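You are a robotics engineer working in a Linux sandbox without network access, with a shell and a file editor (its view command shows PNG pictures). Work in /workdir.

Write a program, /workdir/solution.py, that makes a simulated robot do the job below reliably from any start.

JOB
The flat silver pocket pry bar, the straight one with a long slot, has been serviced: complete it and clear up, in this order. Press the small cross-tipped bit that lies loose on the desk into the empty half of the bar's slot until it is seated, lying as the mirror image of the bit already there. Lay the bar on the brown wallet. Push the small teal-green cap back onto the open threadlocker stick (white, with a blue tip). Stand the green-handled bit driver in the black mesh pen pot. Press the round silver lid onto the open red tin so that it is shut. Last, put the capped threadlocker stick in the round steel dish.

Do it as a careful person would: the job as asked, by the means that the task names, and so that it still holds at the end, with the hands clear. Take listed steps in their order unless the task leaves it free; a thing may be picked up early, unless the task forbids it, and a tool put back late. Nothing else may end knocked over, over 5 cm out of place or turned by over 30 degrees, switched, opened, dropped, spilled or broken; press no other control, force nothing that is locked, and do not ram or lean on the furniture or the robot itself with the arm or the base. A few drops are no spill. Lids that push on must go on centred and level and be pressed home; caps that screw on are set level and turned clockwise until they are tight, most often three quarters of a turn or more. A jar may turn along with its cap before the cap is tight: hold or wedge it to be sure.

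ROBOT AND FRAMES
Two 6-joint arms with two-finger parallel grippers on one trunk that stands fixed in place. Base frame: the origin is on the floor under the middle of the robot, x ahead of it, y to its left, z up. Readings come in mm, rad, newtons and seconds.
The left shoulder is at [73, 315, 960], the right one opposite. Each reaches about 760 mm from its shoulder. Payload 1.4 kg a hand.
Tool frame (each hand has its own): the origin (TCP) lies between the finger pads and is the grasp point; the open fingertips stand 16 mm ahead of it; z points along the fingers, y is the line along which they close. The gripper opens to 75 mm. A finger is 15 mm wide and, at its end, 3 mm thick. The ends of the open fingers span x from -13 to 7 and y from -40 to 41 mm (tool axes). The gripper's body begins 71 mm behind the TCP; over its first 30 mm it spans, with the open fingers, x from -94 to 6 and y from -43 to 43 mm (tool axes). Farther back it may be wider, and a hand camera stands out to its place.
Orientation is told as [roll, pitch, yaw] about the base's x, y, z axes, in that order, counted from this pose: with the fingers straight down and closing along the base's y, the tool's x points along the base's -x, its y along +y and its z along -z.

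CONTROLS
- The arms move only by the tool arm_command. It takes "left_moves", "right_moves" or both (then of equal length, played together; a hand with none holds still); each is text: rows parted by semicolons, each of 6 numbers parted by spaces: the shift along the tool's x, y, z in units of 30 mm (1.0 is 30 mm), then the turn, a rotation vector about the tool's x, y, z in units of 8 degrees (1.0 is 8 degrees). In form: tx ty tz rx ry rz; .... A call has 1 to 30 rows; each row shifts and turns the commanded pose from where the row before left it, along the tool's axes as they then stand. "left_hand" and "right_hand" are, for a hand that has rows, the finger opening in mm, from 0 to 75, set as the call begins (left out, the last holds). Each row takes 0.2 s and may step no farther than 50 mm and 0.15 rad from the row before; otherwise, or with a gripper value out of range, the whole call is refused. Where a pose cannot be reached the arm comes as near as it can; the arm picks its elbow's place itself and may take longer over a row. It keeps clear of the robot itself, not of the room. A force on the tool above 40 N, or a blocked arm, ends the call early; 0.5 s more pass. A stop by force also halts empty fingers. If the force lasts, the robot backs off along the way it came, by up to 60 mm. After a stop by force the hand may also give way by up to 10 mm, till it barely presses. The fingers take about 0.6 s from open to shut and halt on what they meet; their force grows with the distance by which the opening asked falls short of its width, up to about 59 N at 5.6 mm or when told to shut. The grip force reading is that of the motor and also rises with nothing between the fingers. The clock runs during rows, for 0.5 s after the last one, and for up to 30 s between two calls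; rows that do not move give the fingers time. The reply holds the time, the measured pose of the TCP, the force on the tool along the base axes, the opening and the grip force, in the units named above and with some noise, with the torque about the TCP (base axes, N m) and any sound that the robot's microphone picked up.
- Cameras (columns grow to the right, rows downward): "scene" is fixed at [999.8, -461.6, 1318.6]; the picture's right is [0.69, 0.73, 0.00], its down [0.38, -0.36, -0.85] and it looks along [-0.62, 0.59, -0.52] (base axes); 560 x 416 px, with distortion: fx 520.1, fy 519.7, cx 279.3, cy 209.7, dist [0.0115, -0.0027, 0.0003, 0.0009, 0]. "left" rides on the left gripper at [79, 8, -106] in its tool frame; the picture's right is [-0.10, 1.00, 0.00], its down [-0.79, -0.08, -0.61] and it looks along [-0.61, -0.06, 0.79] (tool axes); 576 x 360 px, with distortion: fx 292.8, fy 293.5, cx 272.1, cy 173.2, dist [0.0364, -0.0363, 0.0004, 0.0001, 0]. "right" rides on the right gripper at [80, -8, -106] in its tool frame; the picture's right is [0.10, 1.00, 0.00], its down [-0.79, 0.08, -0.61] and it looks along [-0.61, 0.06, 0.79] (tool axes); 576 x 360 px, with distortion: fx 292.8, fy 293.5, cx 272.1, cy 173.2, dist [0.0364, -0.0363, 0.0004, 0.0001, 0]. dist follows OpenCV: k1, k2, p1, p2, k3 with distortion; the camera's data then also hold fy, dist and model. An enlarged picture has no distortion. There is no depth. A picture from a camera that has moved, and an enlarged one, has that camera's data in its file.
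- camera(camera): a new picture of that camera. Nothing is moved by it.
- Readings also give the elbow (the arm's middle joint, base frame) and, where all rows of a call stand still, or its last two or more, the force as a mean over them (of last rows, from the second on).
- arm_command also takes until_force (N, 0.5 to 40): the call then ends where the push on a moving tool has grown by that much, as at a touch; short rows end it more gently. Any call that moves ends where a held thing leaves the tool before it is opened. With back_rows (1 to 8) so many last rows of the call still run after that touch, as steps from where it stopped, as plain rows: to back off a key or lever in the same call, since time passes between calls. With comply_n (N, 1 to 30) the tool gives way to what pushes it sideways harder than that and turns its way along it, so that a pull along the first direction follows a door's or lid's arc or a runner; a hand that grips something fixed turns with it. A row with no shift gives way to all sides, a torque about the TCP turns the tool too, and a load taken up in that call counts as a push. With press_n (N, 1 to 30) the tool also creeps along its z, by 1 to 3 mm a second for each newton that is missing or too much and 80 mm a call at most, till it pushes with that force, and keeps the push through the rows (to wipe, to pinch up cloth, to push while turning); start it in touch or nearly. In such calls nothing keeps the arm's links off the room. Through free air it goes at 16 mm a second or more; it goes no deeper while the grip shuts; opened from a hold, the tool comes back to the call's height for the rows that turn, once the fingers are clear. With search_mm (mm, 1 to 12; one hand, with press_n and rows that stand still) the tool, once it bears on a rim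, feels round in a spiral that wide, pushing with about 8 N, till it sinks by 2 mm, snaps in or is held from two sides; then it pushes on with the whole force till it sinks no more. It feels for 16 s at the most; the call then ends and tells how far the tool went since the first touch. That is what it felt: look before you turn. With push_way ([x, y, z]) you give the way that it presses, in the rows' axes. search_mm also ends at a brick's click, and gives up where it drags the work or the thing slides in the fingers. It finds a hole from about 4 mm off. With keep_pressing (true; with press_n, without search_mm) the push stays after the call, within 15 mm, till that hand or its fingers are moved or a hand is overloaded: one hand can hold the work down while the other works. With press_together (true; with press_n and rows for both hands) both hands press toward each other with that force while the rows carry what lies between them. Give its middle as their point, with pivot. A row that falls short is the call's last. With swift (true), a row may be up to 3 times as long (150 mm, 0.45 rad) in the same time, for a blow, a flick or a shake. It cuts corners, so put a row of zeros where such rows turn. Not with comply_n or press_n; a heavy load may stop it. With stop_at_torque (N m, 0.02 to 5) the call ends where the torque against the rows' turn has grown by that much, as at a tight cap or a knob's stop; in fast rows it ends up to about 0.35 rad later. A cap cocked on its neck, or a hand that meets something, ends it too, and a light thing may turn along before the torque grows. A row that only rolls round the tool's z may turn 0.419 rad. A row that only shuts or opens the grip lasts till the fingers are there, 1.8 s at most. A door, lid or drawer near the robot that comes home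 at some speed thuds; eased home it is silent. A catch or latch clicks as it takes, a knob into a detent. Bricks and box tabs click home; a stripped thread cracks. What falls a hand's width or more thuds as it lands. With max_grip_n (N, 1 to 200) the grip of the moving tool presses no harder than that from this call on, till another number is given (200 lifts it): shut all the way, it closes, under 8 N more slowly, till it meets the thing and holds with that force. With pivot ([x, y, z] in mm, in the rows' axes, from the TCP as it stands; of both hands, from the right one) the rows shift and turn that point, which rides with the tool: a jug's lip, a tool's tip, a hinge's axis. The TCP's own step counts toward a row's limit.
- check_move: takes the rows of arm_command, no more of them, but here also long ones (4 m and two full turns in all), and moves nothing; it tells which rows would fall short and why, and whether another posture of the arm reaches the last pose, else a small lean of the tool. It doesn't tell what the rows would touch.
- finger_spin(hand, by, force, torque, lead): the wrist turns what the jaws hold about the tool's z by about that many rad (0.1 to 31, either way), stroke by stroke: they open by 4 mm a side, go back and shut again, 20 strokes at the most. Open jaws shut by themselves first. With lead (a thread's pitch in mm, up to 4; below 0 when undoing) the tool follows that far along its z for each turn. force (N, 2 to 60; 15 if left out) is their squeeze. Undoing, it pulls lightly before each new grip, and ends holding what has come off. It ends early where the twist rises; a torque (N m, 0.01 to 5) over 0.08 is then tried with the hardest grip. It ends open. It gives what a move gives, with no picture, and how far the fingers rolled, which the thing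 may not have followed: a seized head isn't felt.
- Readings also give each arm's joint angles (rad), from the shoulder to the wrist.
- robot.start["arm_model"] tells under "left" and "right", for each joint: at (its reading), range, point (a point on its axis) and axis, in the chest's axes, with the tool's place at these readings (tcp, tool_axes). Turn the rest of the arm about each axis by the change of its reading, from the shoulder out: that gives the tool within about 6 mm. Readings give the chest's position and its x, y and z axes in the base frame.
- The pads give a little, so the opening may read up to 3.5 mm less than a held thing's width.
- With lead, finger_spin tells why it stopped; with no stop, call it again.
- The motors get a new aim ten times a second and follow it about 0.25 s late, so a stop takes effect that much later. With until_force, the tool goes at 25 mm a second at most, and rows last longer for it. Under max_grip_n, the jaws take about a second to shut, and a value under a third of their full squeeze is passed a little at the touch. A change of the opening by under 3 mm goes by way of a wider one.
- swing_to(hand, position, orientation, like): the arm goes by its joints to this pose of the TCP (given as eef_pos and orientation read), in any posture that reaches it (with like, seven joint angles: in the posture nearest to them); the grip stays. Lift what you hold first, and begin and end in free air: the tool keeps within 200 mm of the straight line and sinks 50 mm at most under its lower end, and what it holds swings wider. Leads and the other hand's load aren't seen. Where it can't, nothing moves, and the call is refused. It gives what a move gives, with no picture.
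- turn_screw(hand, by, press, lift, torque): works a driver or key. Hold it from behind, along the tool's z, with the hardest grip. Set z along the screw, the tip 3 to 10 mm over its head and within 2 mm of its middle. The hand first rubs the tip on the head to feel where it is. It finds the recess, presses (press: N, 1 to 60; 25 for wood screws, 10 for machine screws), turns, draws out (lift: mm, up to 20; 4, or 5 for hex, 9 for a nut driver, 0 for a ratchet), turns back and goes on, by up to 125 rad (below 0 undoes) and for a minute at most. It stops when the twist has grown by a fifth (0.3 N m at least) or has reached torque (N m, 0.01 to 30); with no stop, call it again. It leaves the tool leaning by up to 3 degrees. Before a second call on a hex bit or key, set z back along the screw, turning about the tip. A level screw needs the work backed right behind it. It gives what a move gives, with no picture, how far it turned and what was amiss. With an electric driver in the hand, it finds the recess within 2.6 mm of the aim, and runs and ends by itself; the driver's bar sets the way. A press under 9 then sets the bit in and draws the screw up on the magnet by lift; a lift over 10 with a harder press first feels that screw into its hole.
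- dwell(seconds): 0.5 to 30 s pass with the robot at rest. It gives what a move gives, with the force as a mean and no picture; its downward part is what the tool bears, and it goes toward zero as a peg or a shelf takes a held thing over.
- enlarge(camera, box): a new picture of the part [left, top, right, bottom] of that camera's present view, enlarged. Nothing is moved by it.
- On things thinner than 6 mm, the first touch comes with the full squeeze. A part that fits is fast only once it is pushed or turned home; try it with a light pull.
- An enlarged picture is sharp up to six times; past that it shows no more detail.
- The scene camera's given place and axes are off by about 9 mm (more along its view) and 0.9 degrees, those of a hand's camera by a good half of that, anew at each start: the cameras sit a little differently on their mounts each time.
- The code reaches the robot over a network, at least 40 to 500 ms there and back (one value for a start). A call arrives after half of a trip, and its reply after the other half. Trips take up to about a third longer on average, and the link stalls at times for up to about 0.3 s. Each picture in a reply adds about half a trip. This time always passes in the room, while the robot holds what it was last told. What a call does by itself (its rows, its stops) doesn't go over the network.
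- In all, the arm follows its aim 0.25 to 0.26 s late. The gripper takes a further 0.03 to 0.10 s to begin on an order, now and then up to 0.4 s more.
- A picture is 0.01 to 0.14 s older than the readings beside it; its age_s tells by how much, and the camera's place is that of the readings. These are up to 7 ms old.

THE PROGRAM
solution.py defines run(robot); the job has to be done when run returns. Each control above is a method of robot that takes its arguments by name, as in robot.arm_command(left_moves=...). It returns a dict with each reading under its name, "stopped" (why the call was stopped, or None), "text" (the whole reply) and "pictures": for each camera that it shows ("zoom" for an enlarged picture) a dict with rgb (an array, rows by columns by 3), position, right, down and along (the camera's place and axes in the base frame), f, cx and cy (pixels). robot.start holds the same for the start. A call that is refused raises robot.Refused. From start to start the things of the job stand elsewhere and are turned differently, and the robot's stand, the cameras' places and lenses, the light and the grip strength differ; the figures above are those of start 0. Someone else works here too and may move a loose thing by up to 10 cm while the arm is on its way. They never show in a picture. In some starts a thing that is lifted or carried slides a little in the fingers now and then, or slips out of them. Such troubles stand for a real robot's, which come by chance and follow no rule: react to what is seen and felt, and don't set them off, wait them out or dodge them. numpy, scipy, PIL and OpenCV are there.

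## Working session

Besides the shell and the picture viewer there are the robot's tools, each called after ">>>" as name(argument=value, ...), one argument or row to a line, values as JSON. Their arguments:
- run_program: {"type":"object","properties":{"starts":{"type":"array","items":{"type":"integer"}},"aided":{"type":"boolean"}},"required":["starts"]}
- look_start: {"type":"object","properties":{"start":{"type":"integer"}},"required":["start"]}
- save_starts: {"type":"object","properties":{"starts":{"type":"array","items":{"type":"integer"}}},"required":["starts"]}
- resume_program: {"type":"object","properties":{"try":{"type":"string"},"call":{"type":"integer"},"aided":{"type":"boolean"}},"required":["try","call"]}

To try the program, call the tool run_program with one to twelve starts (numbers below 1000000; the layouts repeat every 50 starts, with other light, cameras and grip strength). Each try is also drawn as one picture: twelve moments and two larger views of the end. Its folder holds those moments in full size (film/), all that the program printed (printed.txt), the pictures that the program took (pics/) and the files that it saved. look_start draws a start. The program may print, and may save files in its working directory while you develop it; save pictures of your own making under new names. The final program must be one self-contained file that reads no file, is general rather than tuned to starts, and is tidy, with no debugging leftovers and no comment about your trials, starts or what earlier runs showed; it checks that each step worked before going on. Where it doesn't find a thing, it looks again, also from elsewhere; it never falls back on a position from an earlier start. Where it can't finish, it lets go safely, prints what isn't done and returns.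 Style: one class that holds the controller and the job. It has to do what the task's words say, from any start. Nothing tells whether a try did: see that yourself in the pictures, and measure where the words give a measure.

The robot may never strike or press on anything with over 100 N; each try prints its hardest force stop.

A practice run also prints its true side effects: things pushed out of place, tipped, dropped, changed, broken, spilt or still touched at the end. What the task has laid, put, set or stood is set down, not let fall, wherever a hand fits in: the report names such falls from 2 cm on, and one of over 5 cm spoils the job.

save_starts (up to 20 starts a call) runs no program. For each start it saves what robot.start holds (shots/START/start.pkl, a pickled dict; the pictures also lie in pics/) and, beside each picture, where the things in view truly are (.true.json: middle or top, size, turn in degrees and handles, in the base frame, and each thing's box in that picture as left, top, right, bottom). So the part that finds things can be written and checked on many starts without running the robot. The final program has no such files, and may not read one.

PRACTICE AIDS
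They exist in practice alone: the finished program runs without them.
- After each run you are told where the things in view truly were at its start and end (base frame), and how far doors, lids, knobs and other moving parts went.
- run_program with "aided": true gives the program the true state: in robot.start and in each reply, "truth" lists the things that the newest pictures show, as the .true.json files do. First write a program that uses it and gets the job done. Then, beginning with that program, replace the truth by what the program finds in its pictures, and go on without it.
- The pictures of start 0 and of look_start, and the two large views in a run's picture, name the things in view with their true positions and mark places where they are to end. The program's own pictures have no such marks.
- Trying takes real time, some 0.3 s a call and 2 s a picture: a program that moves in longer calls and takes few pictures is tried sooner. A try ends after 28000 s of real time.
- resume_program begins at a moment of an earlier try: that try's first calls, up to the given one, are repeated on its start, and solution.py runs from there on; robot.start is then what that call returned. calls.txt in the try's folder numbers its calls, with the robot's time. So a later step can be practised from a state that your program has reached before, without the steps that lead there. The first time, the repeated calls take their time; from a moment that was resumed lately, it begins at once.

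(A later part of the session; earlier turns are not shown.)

```bash
cd /workdir; ls; ls dev dev/src; wc -l dev/src/*; ls runs | tail -20; cat solution.py
```

```text
dev
pics
runs
shots
solution.py
start0
view
dev:
__pycache__
a.txt
a1.py
a2.py
a3.py
a4.py
a5.py
b.txt
bias.py
build.py
cal.pkl
col.pkl
creep.py
devjob.py
e1.py
e10.py
e2.py
e3.py
e4.py
e5.py
e6.py
e7.py
e8.py
e9.py
ed.py
fric.py
job.py
jogs.py
lib.py
merits.py
mont.py
moved.py
off.py
ovs.sh
phys.py
pic.py
plot.py
refine.py
refine2.py
show.sh
shp.py
src
stub.py
t1.py
t10.py
t11.py
t2.py
t3.py
t4.py
t5.py
t6.py
t7.py
t8.py
t9.py
tile.py
tin1.py
tin2.py
truth.py
v1.py
v10.py
v11.py
v2.py
v3.py
v4.py
v5.py
v6.py
v7.py
v8.py
v9.py

dev/src:
10_head.py
20_shapes.py
30_model.py
40_see.py
45_find.py
50_move.py
60_look.py
70_handle.py
80_job.py
  210 dev/src/10_head.py
  147 dev/src/20_shapes.py
  234 dev/src/30_model.py
  185 dev/src/40_see.py
   66 dev/src/45_find.py
  207 dev/src/50_move.py
  163 dev/src/60_look.py
  321 dev/src/70_handle.py
   92 dev/src/80_job.py
 1625 total
017_start6
017_start8
018_start0
018_start12
018_start14
018_start2
018_start6
018_start8
019_start12
019_start8
020_start0
020_start14
020_start2
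020_start6
021_start0
021_start2
021_start6
021_start8
022_start2
022_start6
import sys; sys.path.insert(0,'/workdir/dev')
from devjob import *
def fn(d):
    d.find_all(); name='lid'; d.need(name,'tin'); hand=d.hold(name); out=[]; rng=np.random.default_rng(1); arm=d.arm[hand]
    o=carry(d.in_parent(name),np.array([0,0,3.5]))[0]; d.lift(hand)
    while len(out)<70:
        az=rng.uniform(-35,35)*DEG; r=rng.uniform(230,740); z=rng.uniform(885,1000) if len(out)%2 else 890
        pose=pointing(az+rng.normal()*35*DEG,rng.choice([0,0,10,20,40,60,85])*DEG,rng.normal()*5*DEG); pose[:3,3]=[60+r*np.cos(az),arm.points[0,1]+r*np.sin(az),z]
        q,room=d.solve(hand,pose)
        if room<0.03 or carry(pose,d.body(hand))[:,2].min()<865 or pose[0,3]<280: continue
        if q[2]>60*DEG and rng.random()<.5: continue
        try: d.travel(hand,d.tool(hand,q))
        except Setback as e: d.say(e); continue
        t0=dict(d.T[NAMES[name]]); d.call('dwell',seconds=2.0)
        out.append((d.joints(hand),d.read_pose(hand),t0,dict(d.T[NAMES[name]]),d.tool(hand),d.width(hand)))
        if len(out)%10==0: d.picture(hand)
    pickle.dump((hand,o,out),open('held.pkl','wb'))
run=runner(fn)
```

```bash
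cd /workdir; cat dev/src/10_head.py dev/src/20_shapes.py dev/src/30_model.py
```

```text
"""Complete the serviced pry bar and clear the desk.

The arms are soft and their readings are off by some degrees, so the program keeps one
Kalman filter over the error of each arm, the mounts of the hand cameras and the poses of
all things. It is fed by fitting outlines of the things to the hand cameras' pictures.
Units are mm, rad and N; a pose is a 4 x 4 matrix.
"""
from contextlib import suppress
from functools import cache
from itertools import islice
from operator import itemgetter
from types import SimpleNamespace

import cv2
import numpy as np
from numpy.lib.stride_tricks import sliding_window_view
from scipy.spatial import ConvexHull
from scipy.spatial.transform import Rotation

DEG = np.pi / 180
DESK = 760.0
HIGH = DESK + 135
HANDS = ("left", "right")
JOINTS = [0, 1, 3, 4, 5, 6]
X, Y, Z = np.eye(3)
AROUND = np.arange(0, 360, 15) * DEG
FIRST = itemgetter(0)

# The chart: a picture of the desk from straight above, in which things are searched for.
CELL, CORNER, CELLS = 2.0, np.array([130.0, -640.0]), (390, 640)
PLACES = CORNER + CELL * np.stack(np.indices(CELLS[::-1])[::-1], -1)


# ---------------------------------------------------------------- geometry

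def spin(vector):
    """Rotation matrices from rotation vectors."""
    vector = np.asarray(vector, float)
    return Rotation.from_rotvec(vector.reshape(-1, 3)).as_matrix().reshape(vector.shape + (3,))


def frame(place=(0, 0, 0), axes=np.eye(3)):
    place = np.asarray(place, float)
    pose = np.zeros(np.broadcast_shapes(place.shape[:-1], axes.shape[:-2]) + (4, 4))
    pose[..., :3, :3], pose[..., :3, 3], pose[..., 3, 3] = axes, place, 1
    return pose


def turned(axis, angle, point=(0, 0, 0)):
    """The turn about an axis through a point."""
    axes = spin(np.multiply.outer(angle, axis))
    return frame(point - axes @ np.asarray(point, float), axes)


def inverse(pose):
    return np.linalg.inv(pose)


def carry(pose, points):
    """Points given in a pose's frame, told in the frame of its parent."""
    return points @ np.swapaxes(pose[..., :3, :3], -1, -2) + pose[..., None, :3, 3]


def nudged(pose, change):
    """A pose shifted and turned about its own origin, along its parent's axes."""
    return frame(pose[..., :3, 3] + change[..., :3], spin(change[..., 3:]) @ pose[..., :3, :3])


def change_from(old, new):
    """The inverse of nudged."""
    axes = new[..., :3, :3] @ np.swapaxes(old[..., :3, :3], -1, -2)
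    turn = Rotation.from_matrix(axes.reshape(-1, 3, 3)).as_rotvec().reshape(axes.shape[:-1])
    return np.concatenate([new[..., :3, 3] - old[..., :3, 3], turn], -1)


def raised(pose, height):
    return frame(np.multiply.outer(height, Z)) @ pose


def pointing(yaw, tilt=0.0, lean=0.0):
    """Tool axes: fingers down, tilted about their closing line, leaned across it, yawed."""
    return turned(Z, yaw) @ turned(X, lean) @ turned(-Y, tilt) @ np.diag([-1.0, 1, -1, 1])


def heading(vector):
    return np.arctan2(vector[..., 1], vector[..., 0])


def wrap(angle):
    return (angle + np.pi) % (2 * np.pi) - np.pi


def norm(vector):
    return np.linalg.norm(vector, axis=-1)


def combinations(*ranges):
    return [grid.ravel() for grid in np.meshgrid(*ranges, indexing="ij")]


def ring(radius, z, x=0.0, y=0.0, sides=48):
    angle = np.linspace(0, 2 * np.pi, sides + 1)
    return np.c_[x + radius * np.cos(angle), y + radius * np.sin(angle), np.full(sides + 1, z)]


def lathe(*profile):
    """Rings about z, each given as (radius, z)."""
    return np.vstack([ring(radius, z) for radius, z in profile])


def spindle(*profile, sides=24):
    """Rings about x, each given as (radius, x)."""
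    return np.vstack([ring(radius, x, sides=sides)[:, [2, 0, 1]] for radius, x in profile])


def flat(z, *corners):
    return np.array([(x, y, z) for x, y in corners], float)


def both_sides(z, *corners):
    return flat(z, *corners), flat(z, *corners) * [1, -1, 1]


def block(xs, ys, zs):
    return np.transpose(combinations(xs, ys, zs)).astype(float)


def solid(points):
    """A convex body: its corners and its faces' planes."""
    planes = np.unique(ConvexHull(points).equations.round(4), axis=0)
    return SimpleNamespace(points=points, planes=planes)


def hidden_by(body, eye, points, margin):
    """Whether the body, grown by the margin, lies between the eye and each point."""
    at_eye = body.planes[:, :3] @ eye + body.planes[:, 3] - margin
    slope = (points - eye) @ body.planes[:, :3].T
    crossing = -at_eye / np.where(slope == 0, 1e-9, slope)
    enters = np.where(slope < 0, crossing, 0).max(1)
    leaves = np.where(slope >= 0, crossing, 1).min(1)
    return np.maximum(enters, 0) < np.minimum(leaves, 1)


def project(view, points):
    """Pixels of points given in the camera's frame."""
    return view.f * points[..., :2] / np.maximum(points[..., 2:], 1.0) + view.centre


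def pixel_motion(view, points, origin):
    """How the pixels of points move as their body is nudged about its origin."""
    x, y, z = points.T
    lens = np.zeros((len(points), 2, 3))
    lens[:, 0, 0] = lens[:, 1, 1] = view.f / z
    lens[:, 0, 2], lens[:, 1, 2] = -view.f * x / z ** 2, -view.f * y / z ** 2
    return np.concatenate([lens, np.cross((points - origin)[:, None], lens)], 2)


def sample(image, pixels):
    pixels = pixels.astype(np.float32)
    return cv2.remap(image, pixels[..., 0], pixels[..., 1], cv2.INTER_LINEAR,
                     borderMode=cv2.BORDER_REPLICATE)


def edge_field(image, floor=None):
    """Per pixel, the doubled angle of the gradient; edges well above the floor all count alike."""
    layers = cv2.split(cv2.GaussianBlur(image, (0, 0), 0.9))
    slopes = [(cv2.Sobel(layer, -1, 1, 0), cv2.Sobel(layer, -1, 0, 1)) for layer in layers]
    xx, xy, yy = (sum(slope[i] * slope[k] for slope in slopes) / len(layers) for i, k in ((0, 0), (0, 1), (1, 1)))
    strength = xx + yy + (floor or 3 * np.median(xx + yy) + 0.02)
    return cv2.merge([(xx - yy) / strength, 2 * xy / strength])


def ramp(value, low, high):
    return np.clip((value - low) / (high - low), 0, 1)


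def cues(tones):
    """Per pixel, how well it shows each colour, and how much lighter it is than what is around."""
    red, green, blue = cv2.split(cv2.GaussianBlur(tones, (0, 0), 0.8))
    warm, cold = red - green, blue - green
    maps = {"teal": ramp(-warm - 1.3 * abs(cold + 0.25), 0.7, 1.7), "blue": ramp(cold, 1.3, 2.6),
            "red": ramp(warm + 0.7 * cold, 1.0, 1.8), "light": (green - cv2.blur(green, (151, 151))) / 4}
    maps["brown"] = ramp(warm, 1.1, 1.6) * (1 - maps["red"])
    maps["busy"] = norm(edge_field(tones, 2.0))
    maps["green"] = ramp(-warm - 0.8 * cold, 0.4, 1.0) * (1 - maps["teal"])
    return maps


def stencil(cue, corners, yaw):
    """The kernel that answers 1 to a patch of this outline on the chart, or to its edge."""
    reach = int(norm(corners[:, :2]).max() / CELL) + 10
    pixels = cv2.convexHull(np.int32((carry(turned(Z, yaw), corners)[:, :2] / CELL + reach + 0.5) * 4))
    patch = cv2.fillConvexPoly(np.zeros((8 * reach + 4,) * 2, np.float32), pixels, 1)
    patch = cv2.resize(patch, None, fx=0.25, fy=0.25, interpolation=cv2.INTER_AREA)
    if cue == "edge":
        field = edge_field(patch, 8)
        return field / norm(field).sum()
    near, far, weight = (3, 8, 4) if cue == "busy" else (2, 6, 1)
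    around = np.subtract(*(cv2.dilate(patch, np.ones((3, 3)), iterations=count) for count in (far, near)))
    return patch / patch.sum() - weight * around / around.sum()


def correlate(image, kernel):
    return cv2.matchTemplate(np.pad(image, len(kernel) // 2), kernel, cv2.TM_CCORR)


def doubled(normals):
    return np.c_[normals[:, 0] ** 2 - normals[:, 1] ** 2, 2 * normals[:, 0] * normals[:, 1]]


# ---------------------------------------------------------------- the things

def shape(solids, lines=(), near=(), far=(), grain=0.5, silhouette=True, hollow=False, radius=0, focus=None, sure=0.9):
    """Convex bodies and the lines that show on them; of some rings only one half shows.

    The grain is how true to life they are (mm); a fit of more merit than sure is no mishap.
    """
    points = np.vstack(solids)
    return SimpleNamespace(
        solids=[solid(s) for s in solids], grain=grain, silhouette=silhouette, hollow=hollow, sure=sure,
        lines=[(line, half) for group, half in ((lines, 0), (near, 1), (far, -1)) for line in group],
        points=points, focus=points if focus is None else focus, radius=radius, top=points[:, 2].max(),
        middle=(points.min(0) + points.max(0)) / 2, half=np.ptp(points, axis=0) / 2)


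def finger(side, width):
    """One finger in three pieces, its end first, in the tool's frame."""
    def section(z, back, thickness):
        return block([back, 7.0], side * (width / 2 + np.array([0, thickness])), [z])
    sections = [section(16, -4.2, 2.7), section(-4, -22, 6.0), section(-14, -31, 7.7),
                section(-71, -94, 26)]
    return [np.vstack(pair) for pair in zip(sections, sections[1:])]


def hand_points(width):
    """Points all over the fingers, the gripper's body, the camera and the wrist."""
    edges = [np.linspace(piece[:4], piece[4:], count).reshape(-1, 3)
             for side in (-1, 1) for piece, count in zip(finger(side, width), (4, 2, 5))]
    return np.vstack([*edges, HOUSING])


def hull_points(form):
    """A few points that span a thing."""
    if form.radius:
        return np.vstack([ring(form.radius, z, sides=10) for z in np.linspace(0, form.top, 3)])
    return form.middle + form.half * block(np.linspace(-1, 1, 9), [-1, 1], [-1, 1])


PALM = block([-94, 8], [-50, 50], [-101, -68])
HOUSING = np.vstack([block([-94, -60, -26, 8], [-48, -24, 0, 24, 48], [-71, -101]),
                     *(block([x], [-26, 0, 26], [z]) for x, z in ((60, -118), (97, -91), (113, -112), (78, -140))),
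                     *(ring(42, z, -44, sides=8) for z in (-140, -180, -220, -260))])
FINGERTIP = np.array([1.4, 0, 16.0])

# Each thing as it rests on the desk, with its origin under its middle. The bar's x points to
# its prying end; that of the bit and the driver points to the tip.
SHAPES = {
    "bar": shape(
        [np.vstack([block([-78, 63], [-9, 9], [0, 7]), block([78], [-9, 9], [0, 0.8]),
                    block([-78, 47.5], [-9, 9], [9.5])])],
        [ring(4.1, 9.8, 48.8, sides=16), ring(4.1, 9.8, -36.5, 0.9, sides=16),
         ring(4.1, 9.8, -61.3, sides=16), ring(4, 9.5, -52.9, sides=6),
         *both_sides(7.2, (53, 8.8), (62.7, 8.8), (62.7, 0)),
         *both_sides(9.5, (-30.9, 0), (-30.9, 2.2), (-24, 2.2), (-24, 4), (-21.7, 6.3), (34.3, 6.3),
                     (36.6, 4), (36.6, 2.2), (43.3, 2.2), (43.3, 0)),
         *both_sides(9.5, (-48, 8.8), (-77.7, 8.8), (-77.7, 2.5), (-67.4, 2.5), (-67.4, 0)),
         flat(9.5, (-48, 8.8), (47, 8.8)), flat(9.5, (47, -8.8), (-30.5, -8.8), (-40.3, -3))],
        silhouette=False, focus=block([-32, 54], [-9, 9], [9.5]), sure=1.1),
    "bit": shape(
        [spindle((3.67, -12.5), (3.67, -1.3), sides=6) + 3.18 * Z,
         spindle((3.0, -1.3), (3.0, 6), (0.5, 12.5)) + 3.18 * Z],
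        both_sides(6.36, (-12.5, 0), (-12.5, 1.83), (-1.3, 1.83), (-1.3, 0)), grain=0.25, sure=1.1),
    "wallet": shape(
        [np.vstack([block([-54.5, 54.5], [-42, 42], [2, 16]), block([-51, 51], [-46, 46], [2, 16]),
                    block([-51, 51], [-42, 42], [0, 18])])], grain=1),
    "cap": shape([lathe((10, 0), (10, 23), (9, 24))], near=[ring(9, 24)], grain=0.4, radius=10),
    "stick": shape([lathe((7.4, 62.8), (7.4, 67.3), (6.7, 68)), lathe((8.6, 55.6), (8.6, 62.8)),
                    lathe((10, 0), (10, 55.6))], grain=0.4, radius=10),
    "capped stick": shape([lathe((10, 55.6), (10, 78.6), (9, 79.6)), lathe((10, 0), (10, 55.6))],
                          near=[ring(9, 79.6)], grain=0.4, radius=10),
    "driver": shape(
        [spindle((9, -59), (12.2, -52), (12.3, -17), (9, -3)) + 11.5 * Z,
         spindle((9, -3), (10, 17)) + 11.5 * Z, spindle((3.1, 17), (3.1, 41)) + 11.5 * Z,
         spindle((4.9, 41), (4.9, 61)) + 11.5 * Z]),
    "pot": shape([lathe((39, 0), (40, 97))], near=[ring(38, 98), ring(40, 93)], far=[ring(38, 94)],
                 grain=1, hollow=True, radius=40),
    "tin": shape([lathe((37, 0), (37, 57))], [ring(37, 56)], [ring(36.25, 48.7), ring(36.25, 7.1)], [ring(27, 51.4)],
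                 grain=0.4, silhouette=False, hollow=True, radius=37),
    "lid": shape([lathe((34, 6.2), (34, 7))], far=[ring(27.7, 7)], radius=34),
    "dish": shape([lathe((62, 0), (74, 42))], [ring(73.8, 41.5)], far=[ring(62, 13.5)],
                  grain=1, silhouette=False, hollow=True, radius=74),
}

# What gives each thing away on the chart: a cue within, or an edge along, a level outline.
BAR, BIT = block([-78, 76], [-9, 9], [8]), flat(3.5, (-12.5, -3.6), (-12.5, 3.6), (7, 3), (12, 0), (7, -3))
WALLET, HANDLE = block([-54, 54], [-45, 45], [16]), block([-58, 5], [-11, 11], [13])
MARKS = {
    "cap": [("teal", ring(10, 13))],
    "stick": [("blue", ring(7.4, 66)), ("blue", ring(6, 66)), ("light", ring(9, 30))],
    "wallet": [("brown", WALLET), ("edge", WALLET)],
    "tin": [("red", ring(38, 22)), ("edge", ring(36.5, 56)), ("edge", ring(28, 52.5))],
    "lid": [("edge", ring(34, 6)), ("edge", ring(27.7, 7)), ("light", ring(34, 6))],
    "dish": [("edge", ring(74, 42)), ("edge", ring(74, 42)), ("light", ring(62, 14))],
    "pot": [("edge", ring(39, 96)), ("edge", ring(39, 96)), ("edge", ring(39, 2))],
    "driver": [("green", HANDLE), ("edge", HANDLE), ("edge", block([15, 61], [-4, 4], [11]))],
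    "bar": [("edge", BAR), ("light", BAR), ("busy", BAR * [1.03, 1.3, 1])],
    "bit": [("edge", BIT), ("light", BIT), ("busy", BIT * [1.1, 1.2, 1]), ("busy", BIT * [1.1, 1.2, 1])],
}
LATER_MARKS = {"capped stick": [("teal", ring(10, 70)), ("teal", ring(9, 70)), ("light", ring(9, 30))]}
TURNS = {"wallet": (180, 15), "driver": (360, 10), "bar": (180, 5), "bit": (180, 15)}
LANDMARKS = {"cap": 2.5, "stick": 2.5, "wallet": 5, "tin": 5}
HOMES = {"bit": "bar", "bar": "wallet", "cap": "stick", "driver": "pot", "lid": "tin",
         "capped stick": "dish"}
WALLS = {"pot": 3, "dish": 12}
SEAT = frame([23.6, 0, 2.7], spin(np.pi * Z))


# Postures from which each hand's camera sees its side of the desk.
SURVEY = {
    "left": [(0.33, 0.22, 1.57, 1.37, 1.57, -0.35), (0.31, 0.15, 1.65, 1.24, 1.51, 0.44),
             (0.74, -0.18, 1.27, 1.45, 1.46, 1.36), (0.16, 0.29, 1.03, 1.27, 1.22, 1.51)],
    "right": [(0.09, 0.51, 1.16, 1.45, 1.25, 0.63), (0.61, 0.34, 1.21, 1.45, 1.89, -0.08),
              (0.08, 0.12, 1.36, 1.44, 1.49, -1.02), (0.27, 0.41, 0.71, 1.20, 1.50, -1.60)],
}


def grip_of(spots, width, opening, force, depth, floor, rise, tilts, leans=(0,), ease=40):
    """How a thing is held. Each spot is (x, y, z, cost); depth counts from the fingertips,
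    which stay this far above its floor; rise is the height from which it comes down at its home;
    a tilt of ease degrees costs 1."""
    return SimpleNamespace(**locals())


GRIPS = {
    "bit": grip_of([(-6.9, 0, 3.2, 0)], 7.3, 18, 25, 3, 0, 30, range(-10, 31, 5), range(-6, 7, 3), ease=12),
    "bar": grip_of([(0, 0, 4.5, 0), (-15, 0, 4.5, 0.5), (15, 0, 4.5, 0.5)], 18, 36, 45, 3, 1.5, 30,
                   range(-10, 51, 5), range(-9, 10, 3)),
    "cap": grip_of([(0, 0, 14, 0), (0, 0, 18, 0.7), (0, 0, 22, 2)], 20, 38, 45, 8, 4, 40, range(0, 58, 3)),
    "stick": grip_of([(0, 0, 42, 0)], 20, 38, 45, 8, 4, 30, range(0, 71, 5)),
    "driver": grip_of([(-45, 0, 11.5, 0), (-35, 0, 11.5, 0.4), (-22, 0, 11.5, 1.0)], 24.5, 46, 55, 8, 3, 115,
                      range(-30, 61, 10), range(-30, 31, 15)),
    "lid": grip_of([(0, 0, 6.6, 0)], 68, 75, 30, 3.5, 2, 30, range(-10, 31, 5)),
    "capped stick": grip_of([(0, 0, 46, 0), (0, 0, 68, 0.6)], 20, 38, 45, 8, 4, 65, range(0, 71, 5)),
}


def join_of(heights, opening, clear, proud, spots, newtons):
    """How a thing is snapped onto its home: the heights at which it is lined up, the opening and
    the rise that free the fingers, how proud it then stands, and where and how hard to press it."""
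    return SimpleNamespace(**locals())


JOINS = {
    "bit": join_of((13, 8.8), 12, 20, 4.5, np.array([(-6, 0, 6.4), (-4, 0, 6.4), (-8, 0, 6.4), (2, 0, 6.4)]), 24),
    "cap": join_of((22, 15.5), 38, 45, 2, np.array([24 * Z] * 2), 28),
    "lid": join_of((13, 5.5), 75, 25, 0, np.array([1.5 * Z] * 3), 36),
}
# The state of the filter. For each arm: offsets and gravity flex of the joints, the pose of
# its foot and of its camera, and a small error that belongs to the present posture alone. Then
# come the poses of the scene camera and of each thing, and the "glance": the error of a single
# fit to a single picture.
OFFSET, FLEX, FOOT, MOUNT, LOCAL = (slice(k, k + 6) for k in range(0, 30, 6))
ARM_SPREAD = np.r_[np.array([0.8, 1.2, 1.5, 3.5, 1.3, 2.2]) * DEG,
                   np.array([0, 0.05, 0.15, 0.25, 0.3, 0]) * DEG,
                   14, 4, 7, 0.5 * DEG, 0.8 * DEG, 0,
                   5, 5, 5, np.full(3, 0.5 * DEG),
                   np.full(3, 1.0), np.full(3, 0.22 * DEG)]
USUAL_FLEX = np.array([0, 0.06, 0.0, 0.35, 0.75, 0]) * DEG
SCENE_SPREAD = np.r_[np.full(3, 10.0), np.full(3, 0.9 * DEG)]
TAKEN = np.r_[1.5, 0.5, 1.0, 1.5 * DEG, 3 * DEG, 1.5 * DEG]
SLID = np.r_[1.0, 0.2, 1.0, 0.5 * DEG, 2 * DEG, 0.5 * DEG]
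PLACED = np.r_[2, 2, 2, np.full(3, 4 * DEG)]
SHIFTED = np.r_[4, 4, 0, 0, 0, 4 * DEG]
LYING = np.r_[7, 7, 0.1, 0.2 * DEG, 0.2 * DEG, 5 * DEG]
LOST = np.r_[100, 100, LYING[2:]]

# The joints: how far a command has to lead them to break loose and to keep them going, how
# much one jog scatters, and their stiffness in N mm per rad.
STICKING = np.array([0.4, 1.0, 0.8, 0.55, 0.5, 0.6]) * DEG
SLIDING = np.array([0.15, 0.6, 0.45, 0.35, 0.3, 0.25]) * DEG
JUMP = np.array([0.1, 0.16, 0.16, 0.13, 0.13, 0.2]) * DEG
STIFFNESS = np.array([80, 80, 80, 10, 10, 10]) * 1000.0
SLACK, STRETCHED = 4.0, 42 * DEG
ROW_UNITS = np.r_[np.full(3, 30.0), np.full(3, 8 * DEG)]


class Setback(Exception):
    """A step that did not go as planned."""


class Job:
    def __init__(self, robot):
        self.robot = robot
        self.readings = dict(robot.start)
        self.arm = {hand: self.read_arm(hand) for hand in HANDS}
        self.part = {hand: slice(30 * k, 30 * k + 30) for k, hand in enumerate(HANDS)}
        self.part |= {name: slice(60 + 6 * k, 66 + 6 * k) for k, name in enumerate(["scene", *SHAPES, "glance"])}
        self.state = np.zeros(self.part["glance"].stop)
        self.cover = np.diag(np.r_[ARM_SPREAD, ARM_SPREAD, SCENE_SPREAD, self.state[66:]] ** 2)
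        self.scene = self.camera_pose(self.readings["pictures"]["scene"])
        self.lens = {camera: self.lens_of(picture) for camera, picture in self.readings["pictures"].items()}
        self.anchor = {}
        self.holder = {}
        self.last_seen = {}
        self.taken_at = {}
        self.snapped = False

    # ------------------------------------------------------------ kinematics

    def read_arm(self, hand):
        """What the start tells of an arm, and what the program has to remember of it."""
        model, chest = self.readings["arm_model"][hand], np.array(self.readings["chest position"])
        axes = np.array(model["axis"])[JOINTS]
        tool_axes = Rotation.from_matrix(np.transpose(model["tool_axes"])).as_matrix()
        arm = SimpleNamespace(at=np.array(model["at"])[JOINTS], axes=axes / norm(axes)[:, None],
                              limits=np.array(model["range"])[JOINTS],
                              points=np.array(model["point"])[JOINTS] + chest,
                              tool=frame(model["tcp"] + chest, tool_axes))
        arm.mount = inverse(arm.tool) @ self.camera_pose(self.readings["pictures"][hand])
        arm.aim, arm.seen_from, arm.side = arm.tool, arm.at, np.sign(arm.points[0, 1])
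        arm.opening, arm.parked = 75.0, False
        arm.jog, arm.bias = np.tile(STICKING + SLIDING, (2, 1)) / 2, np.zeros(6)
        return arm

    @staticmethod
    def camera_pose(picture):
        axes = np.transpose([picture["right"], picture["down"], picture["along"]])
        return frame(picture["position"], Rotation.from_matrix(axes).as_matrix())

    @staticmethod
    def lens_of(picture):
        return SimpleNamespace(f=picture["f"], centre=np.array([picture["cx"], picture["cy"]]),
                               size=np.array(picture["rgb"].shape[1::-1]))

    def links(self, hand, joints):
        """How each link has moved since the start, at these joint angles."""
        arm, moved = self.arm[hand], [np.eye(4)]
        for k in range(6):
            moved.append(moved[-1] @ turned(arm.axes[k], joints[..., k] - arm.at[k], arm.points[k]))
        return moved[1:]

    def forward(self, hand, joints):
        return self.links(hand, joints)[-1] @ self.arm[hand].tool

    def jacobian(self, hand, joints, point):
        """The change of pose, at a point that rides with the tool, per radian of each joint."""
        arm, links = self.arm[hand], np.array(self.links(hand, joints))
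        axes = (links[:, :3, :3] @ arm.axes[..., None])[..., 0]
        return np.c_[np.cross(axes, point - carry(links, arm.points[:, None])[:, 0]), axes].T

    def solve(self, hand, poses, slack=0.0):
        """Joint angles for tool poses, and the room left to the nearest limit (< 0: none).

        The arm stays short of its full stretch by the slack.
        """
        arm = self.arm[hand]
        foot, pitch_axis, swing_axis, roll_axis = arm.points[0], *arm.axes[[1, 4, 5]]
        wrist = arm.points[5] + roll_axis * ((arm.points[4] - arm.points[5]) @ roll_axis)
        ahead = np.cross(pitch_axis, Z)
        shoulder, elbow, pitch, end = ((p - foot) @ ahead + 1j * p[2] for p in (*arm.points[1:4], wrist))
        upper, fore, last = elbow - shoulder, pitch - elbow, end - pitch

        moved = poses @ inverse(arm.tool)
        goal = moved[..., :3, :3] @ wrist + moved[..., :3, 3]
        azimuth = heading(goal - foot)
        along = poses[..., :3, 2]
        down = along[..., 0] * np.cos(azimuth) + along[..., 1] * np.sin(azimuth) + 1j * along[..., 2]
        down = down / np.maximum(abs(down), 1e-9)
        span = norm((goal - foot)[..., :2]) + 1j * goal[..., 2] - abs(last) * down - shoulder
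        spare = abs(upper) + abs(fore) - abs(span)
        span = span * (1 + np.minimum(spare - slack, 0) / abs(span))
        cosine = (abs(span) ** 2 + abs(upper) ** 2 - abs(fore) ** 2) / (2 * abs(span) * abs(upper))
        new_upper = abs(upper) * np.exp(1j * (np.angle(span) + np.arccos(np.clip(cosine, -1, 1))))
        first, second, third = (np.angle(old / new) for old, new in (
            (upper, new_upper), (fore, span - new_upper), (last, down + 1e-12)))
        swing = azimuth - heading(ahead)
        rest = inverse(turned(Z, swing) @ turned(pitch_axis, third))[..., :3, :3] @ moved[..., :3, :3]
        rolled, swung = rest @ roll_axis, swing_axis @ rest
        joints = arm.at + np.stack([
            swing * arm.axes[0, 2], first, second - first, third - second,
            np.arctan2(np.cross(roll_axis, rolled) @ swing_axis, rolled @ roll_axis),
            np.arctan2(np.cross(swung, swing_axis) @ roll_axis, swung @ swing_axis)], -1)
        middle, half = arm.limits.mean(1), np.diff(arm.limits)[:, 0] / 2
        joints = middle + wrap(joints - middle)
        room = (half - abs(joints - middle) - [0, 0, 0.15, 0, 0.15, 0]).min(-1)
        return joints, np.minimum(room, spare / 150)

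    def gravity_torques(self, hand, joints):
        """Roughly what each joint bears, in N m."""
        arm, links = self.arm[hand], self.links(hand, joints)
        spots = [(link @ np.r_[point, 1])[..., :3] for link, point in zip(links, arm.points)]
        palm = (links[5] @ arm.tool @ [-44, 0, -90, 1])[..., :3]
        masses = [(1.4, (spots[1] + spots[2]) / 2), (1.0, (spots[2] + spots[3]) / 2),
                  (0.45, spots[4]), (0.4, spots[5]), (0.9, palm)]
        return np.stack([sum(np.cross(spot - spots[k], -0.0098 * kg * Z) for kg, spot in masses[max(k - 1, 0):])
                         [..., None, :] @ (links[k][..., :3, :3] @ arm.axes[k])[..., None]
                         for k in range(6)], -1)[..., 0, 0, :]

    # ------------------------------------------------------------ the filter

    def read_pose(self, hand):
        axes = Rotation.from_euler("xyz", self.readings[hand + "_orientation"]).as_matrix()
        return frame(self.readings[hand + "_eef_pos"], axes) @ pointing(0.0)

    def joints(self, hand):
        return self.solve(hand, self.read_pose(hand))[0]

    def width(self, hand):
        """The opening of the fingers; free ones are where they were sent."""
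        reading, asked = self.readings[hand + "_width"], self.arm[hand].opening
        return asked if abs(reading - asked) < 0.8 else reading

    def tool(self, hand, joints=None, state=None):
        """Where the tool truly is when the joints read so."""
        joints = self.joints(hand) if joints is None else joints
        error = (self.state if state is None else state)[..., self.part[hand]]
        flex = (USUAL_FLEX + error[..., FLEX]) * self.gravity_torques(hand, joints)
        foot = frame(self.arm[hand].points[0])
        pose = self.forward(hand, joints + error[..., OFFSET] + flex)
        return nudged(nudged(foot, error[..., FOOT]) @ inverse(foot) @ pose, error[..., LOCAL])

    def joints_for(self, hand, poses, rounds=3):
        """The readings at which the tool truly has these poses, and the room left."""
        wanted = poses @ inverse(self.tool(hand)) @ self.read_pose(hand)
        for _ in range(rounds):
            joints = self.solve(hand, wanted, SLACK)[0]
            wanted = nudged(poses, change_from(self.tool(hand, joints), self.forward(hand, joints)))
        return self.solve(hand, wanted, SLACK)

    def eye(self, view, state=None):
        state = self.state if state is None else state
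        if view.camera == "scene":
            return nudged(self.scene, state[..., self.part["scene"]])
        mount = nudged(self.arm[view.hand].mount, state[..., self.part[view.hand]][..., MOUNT])
        return self.tool(view.hand, view.joints, state) @ mount

    def in_parent(self, name, state=None):
        """A thing's pose in the base frame or, while it is held, in the tool's frame."""
        return nudged(self.anchor[name], (self.state if state is None else state)[..., self.part[name]])

    def pose(self, name, state=None, view=None):
        if name == "fingers":
            return self.tool(view.hand, view.joints, state)
        hand = self.holder.get(name)
        if hand is None:
            return self.in_parent(name, state)
        joints = view.joints if view and view.hand == hand else None
        return self.tool(hand, joints, state) @ self.in_parent(name, state)

    def linearise(self, pose_of, state):
        """A pose that depends on the state, and how it changes with it."""
        step = 1e-5
        poses = pose_of(state + step * np.eye(len(state) + 1, len(state), -1))
        return poses[0], change_from(poses[0], poses[1:]).T / step

    def belief(self):
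        return SimpleNamespace(state=self.state.copy(), cover=self.cover.copy(), anchor=dict(self.anchor))

    def accept(self, belief):
        self.state, self.cover, self.anchor = belief.state.copy(), belief.cover.copy(), dict(belief.anchor)

    def believe(self, name, pose, spread=LYING):
        """Start afresh with a thing at this pose in its parent's frame."""
        self.anchor[name] = pose
        self.reset(name, np.diag(np.square(spread)))

    def reset(self, name, cover):
        part = self.part[name]
        self.state[part], self.cover[part], self.cover[:, part] = 0, 0, 0
        self.cover[part, part] = cover

    def doubt(self, name, spread):
        self.cover[self.part[name], self.part[name]] += np.diag(np.square(spread))

    def forget(self, name):
        if name in self.anchor:
            self.last_seen[name] = self.pose(name)[:3, 3]
        self.anchor.pop(name, None)
        self.holder.pop(name, None)

    def visit(self, hand, joints):
        """The error of the last posture fades with the way that the joints have gone."""
        way = norm(joints - self.arm[hand].seen_from)
        keep = np.exp(-way / 0.5) * (1.0 if way < 0.001 else 0.97)
        local = np.arange(len(self.state))[self.part[hand]][LOCAL]
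        self.state[local] *= keep
        self.cover[local] *= keep
        self.cover[:, local] *= keep
        self.cover[local, local] += (1 - keep ** 2) * ARM_SPREAD[LOCAL] ** 2
        self.arm[hand].seen_from = joints
```

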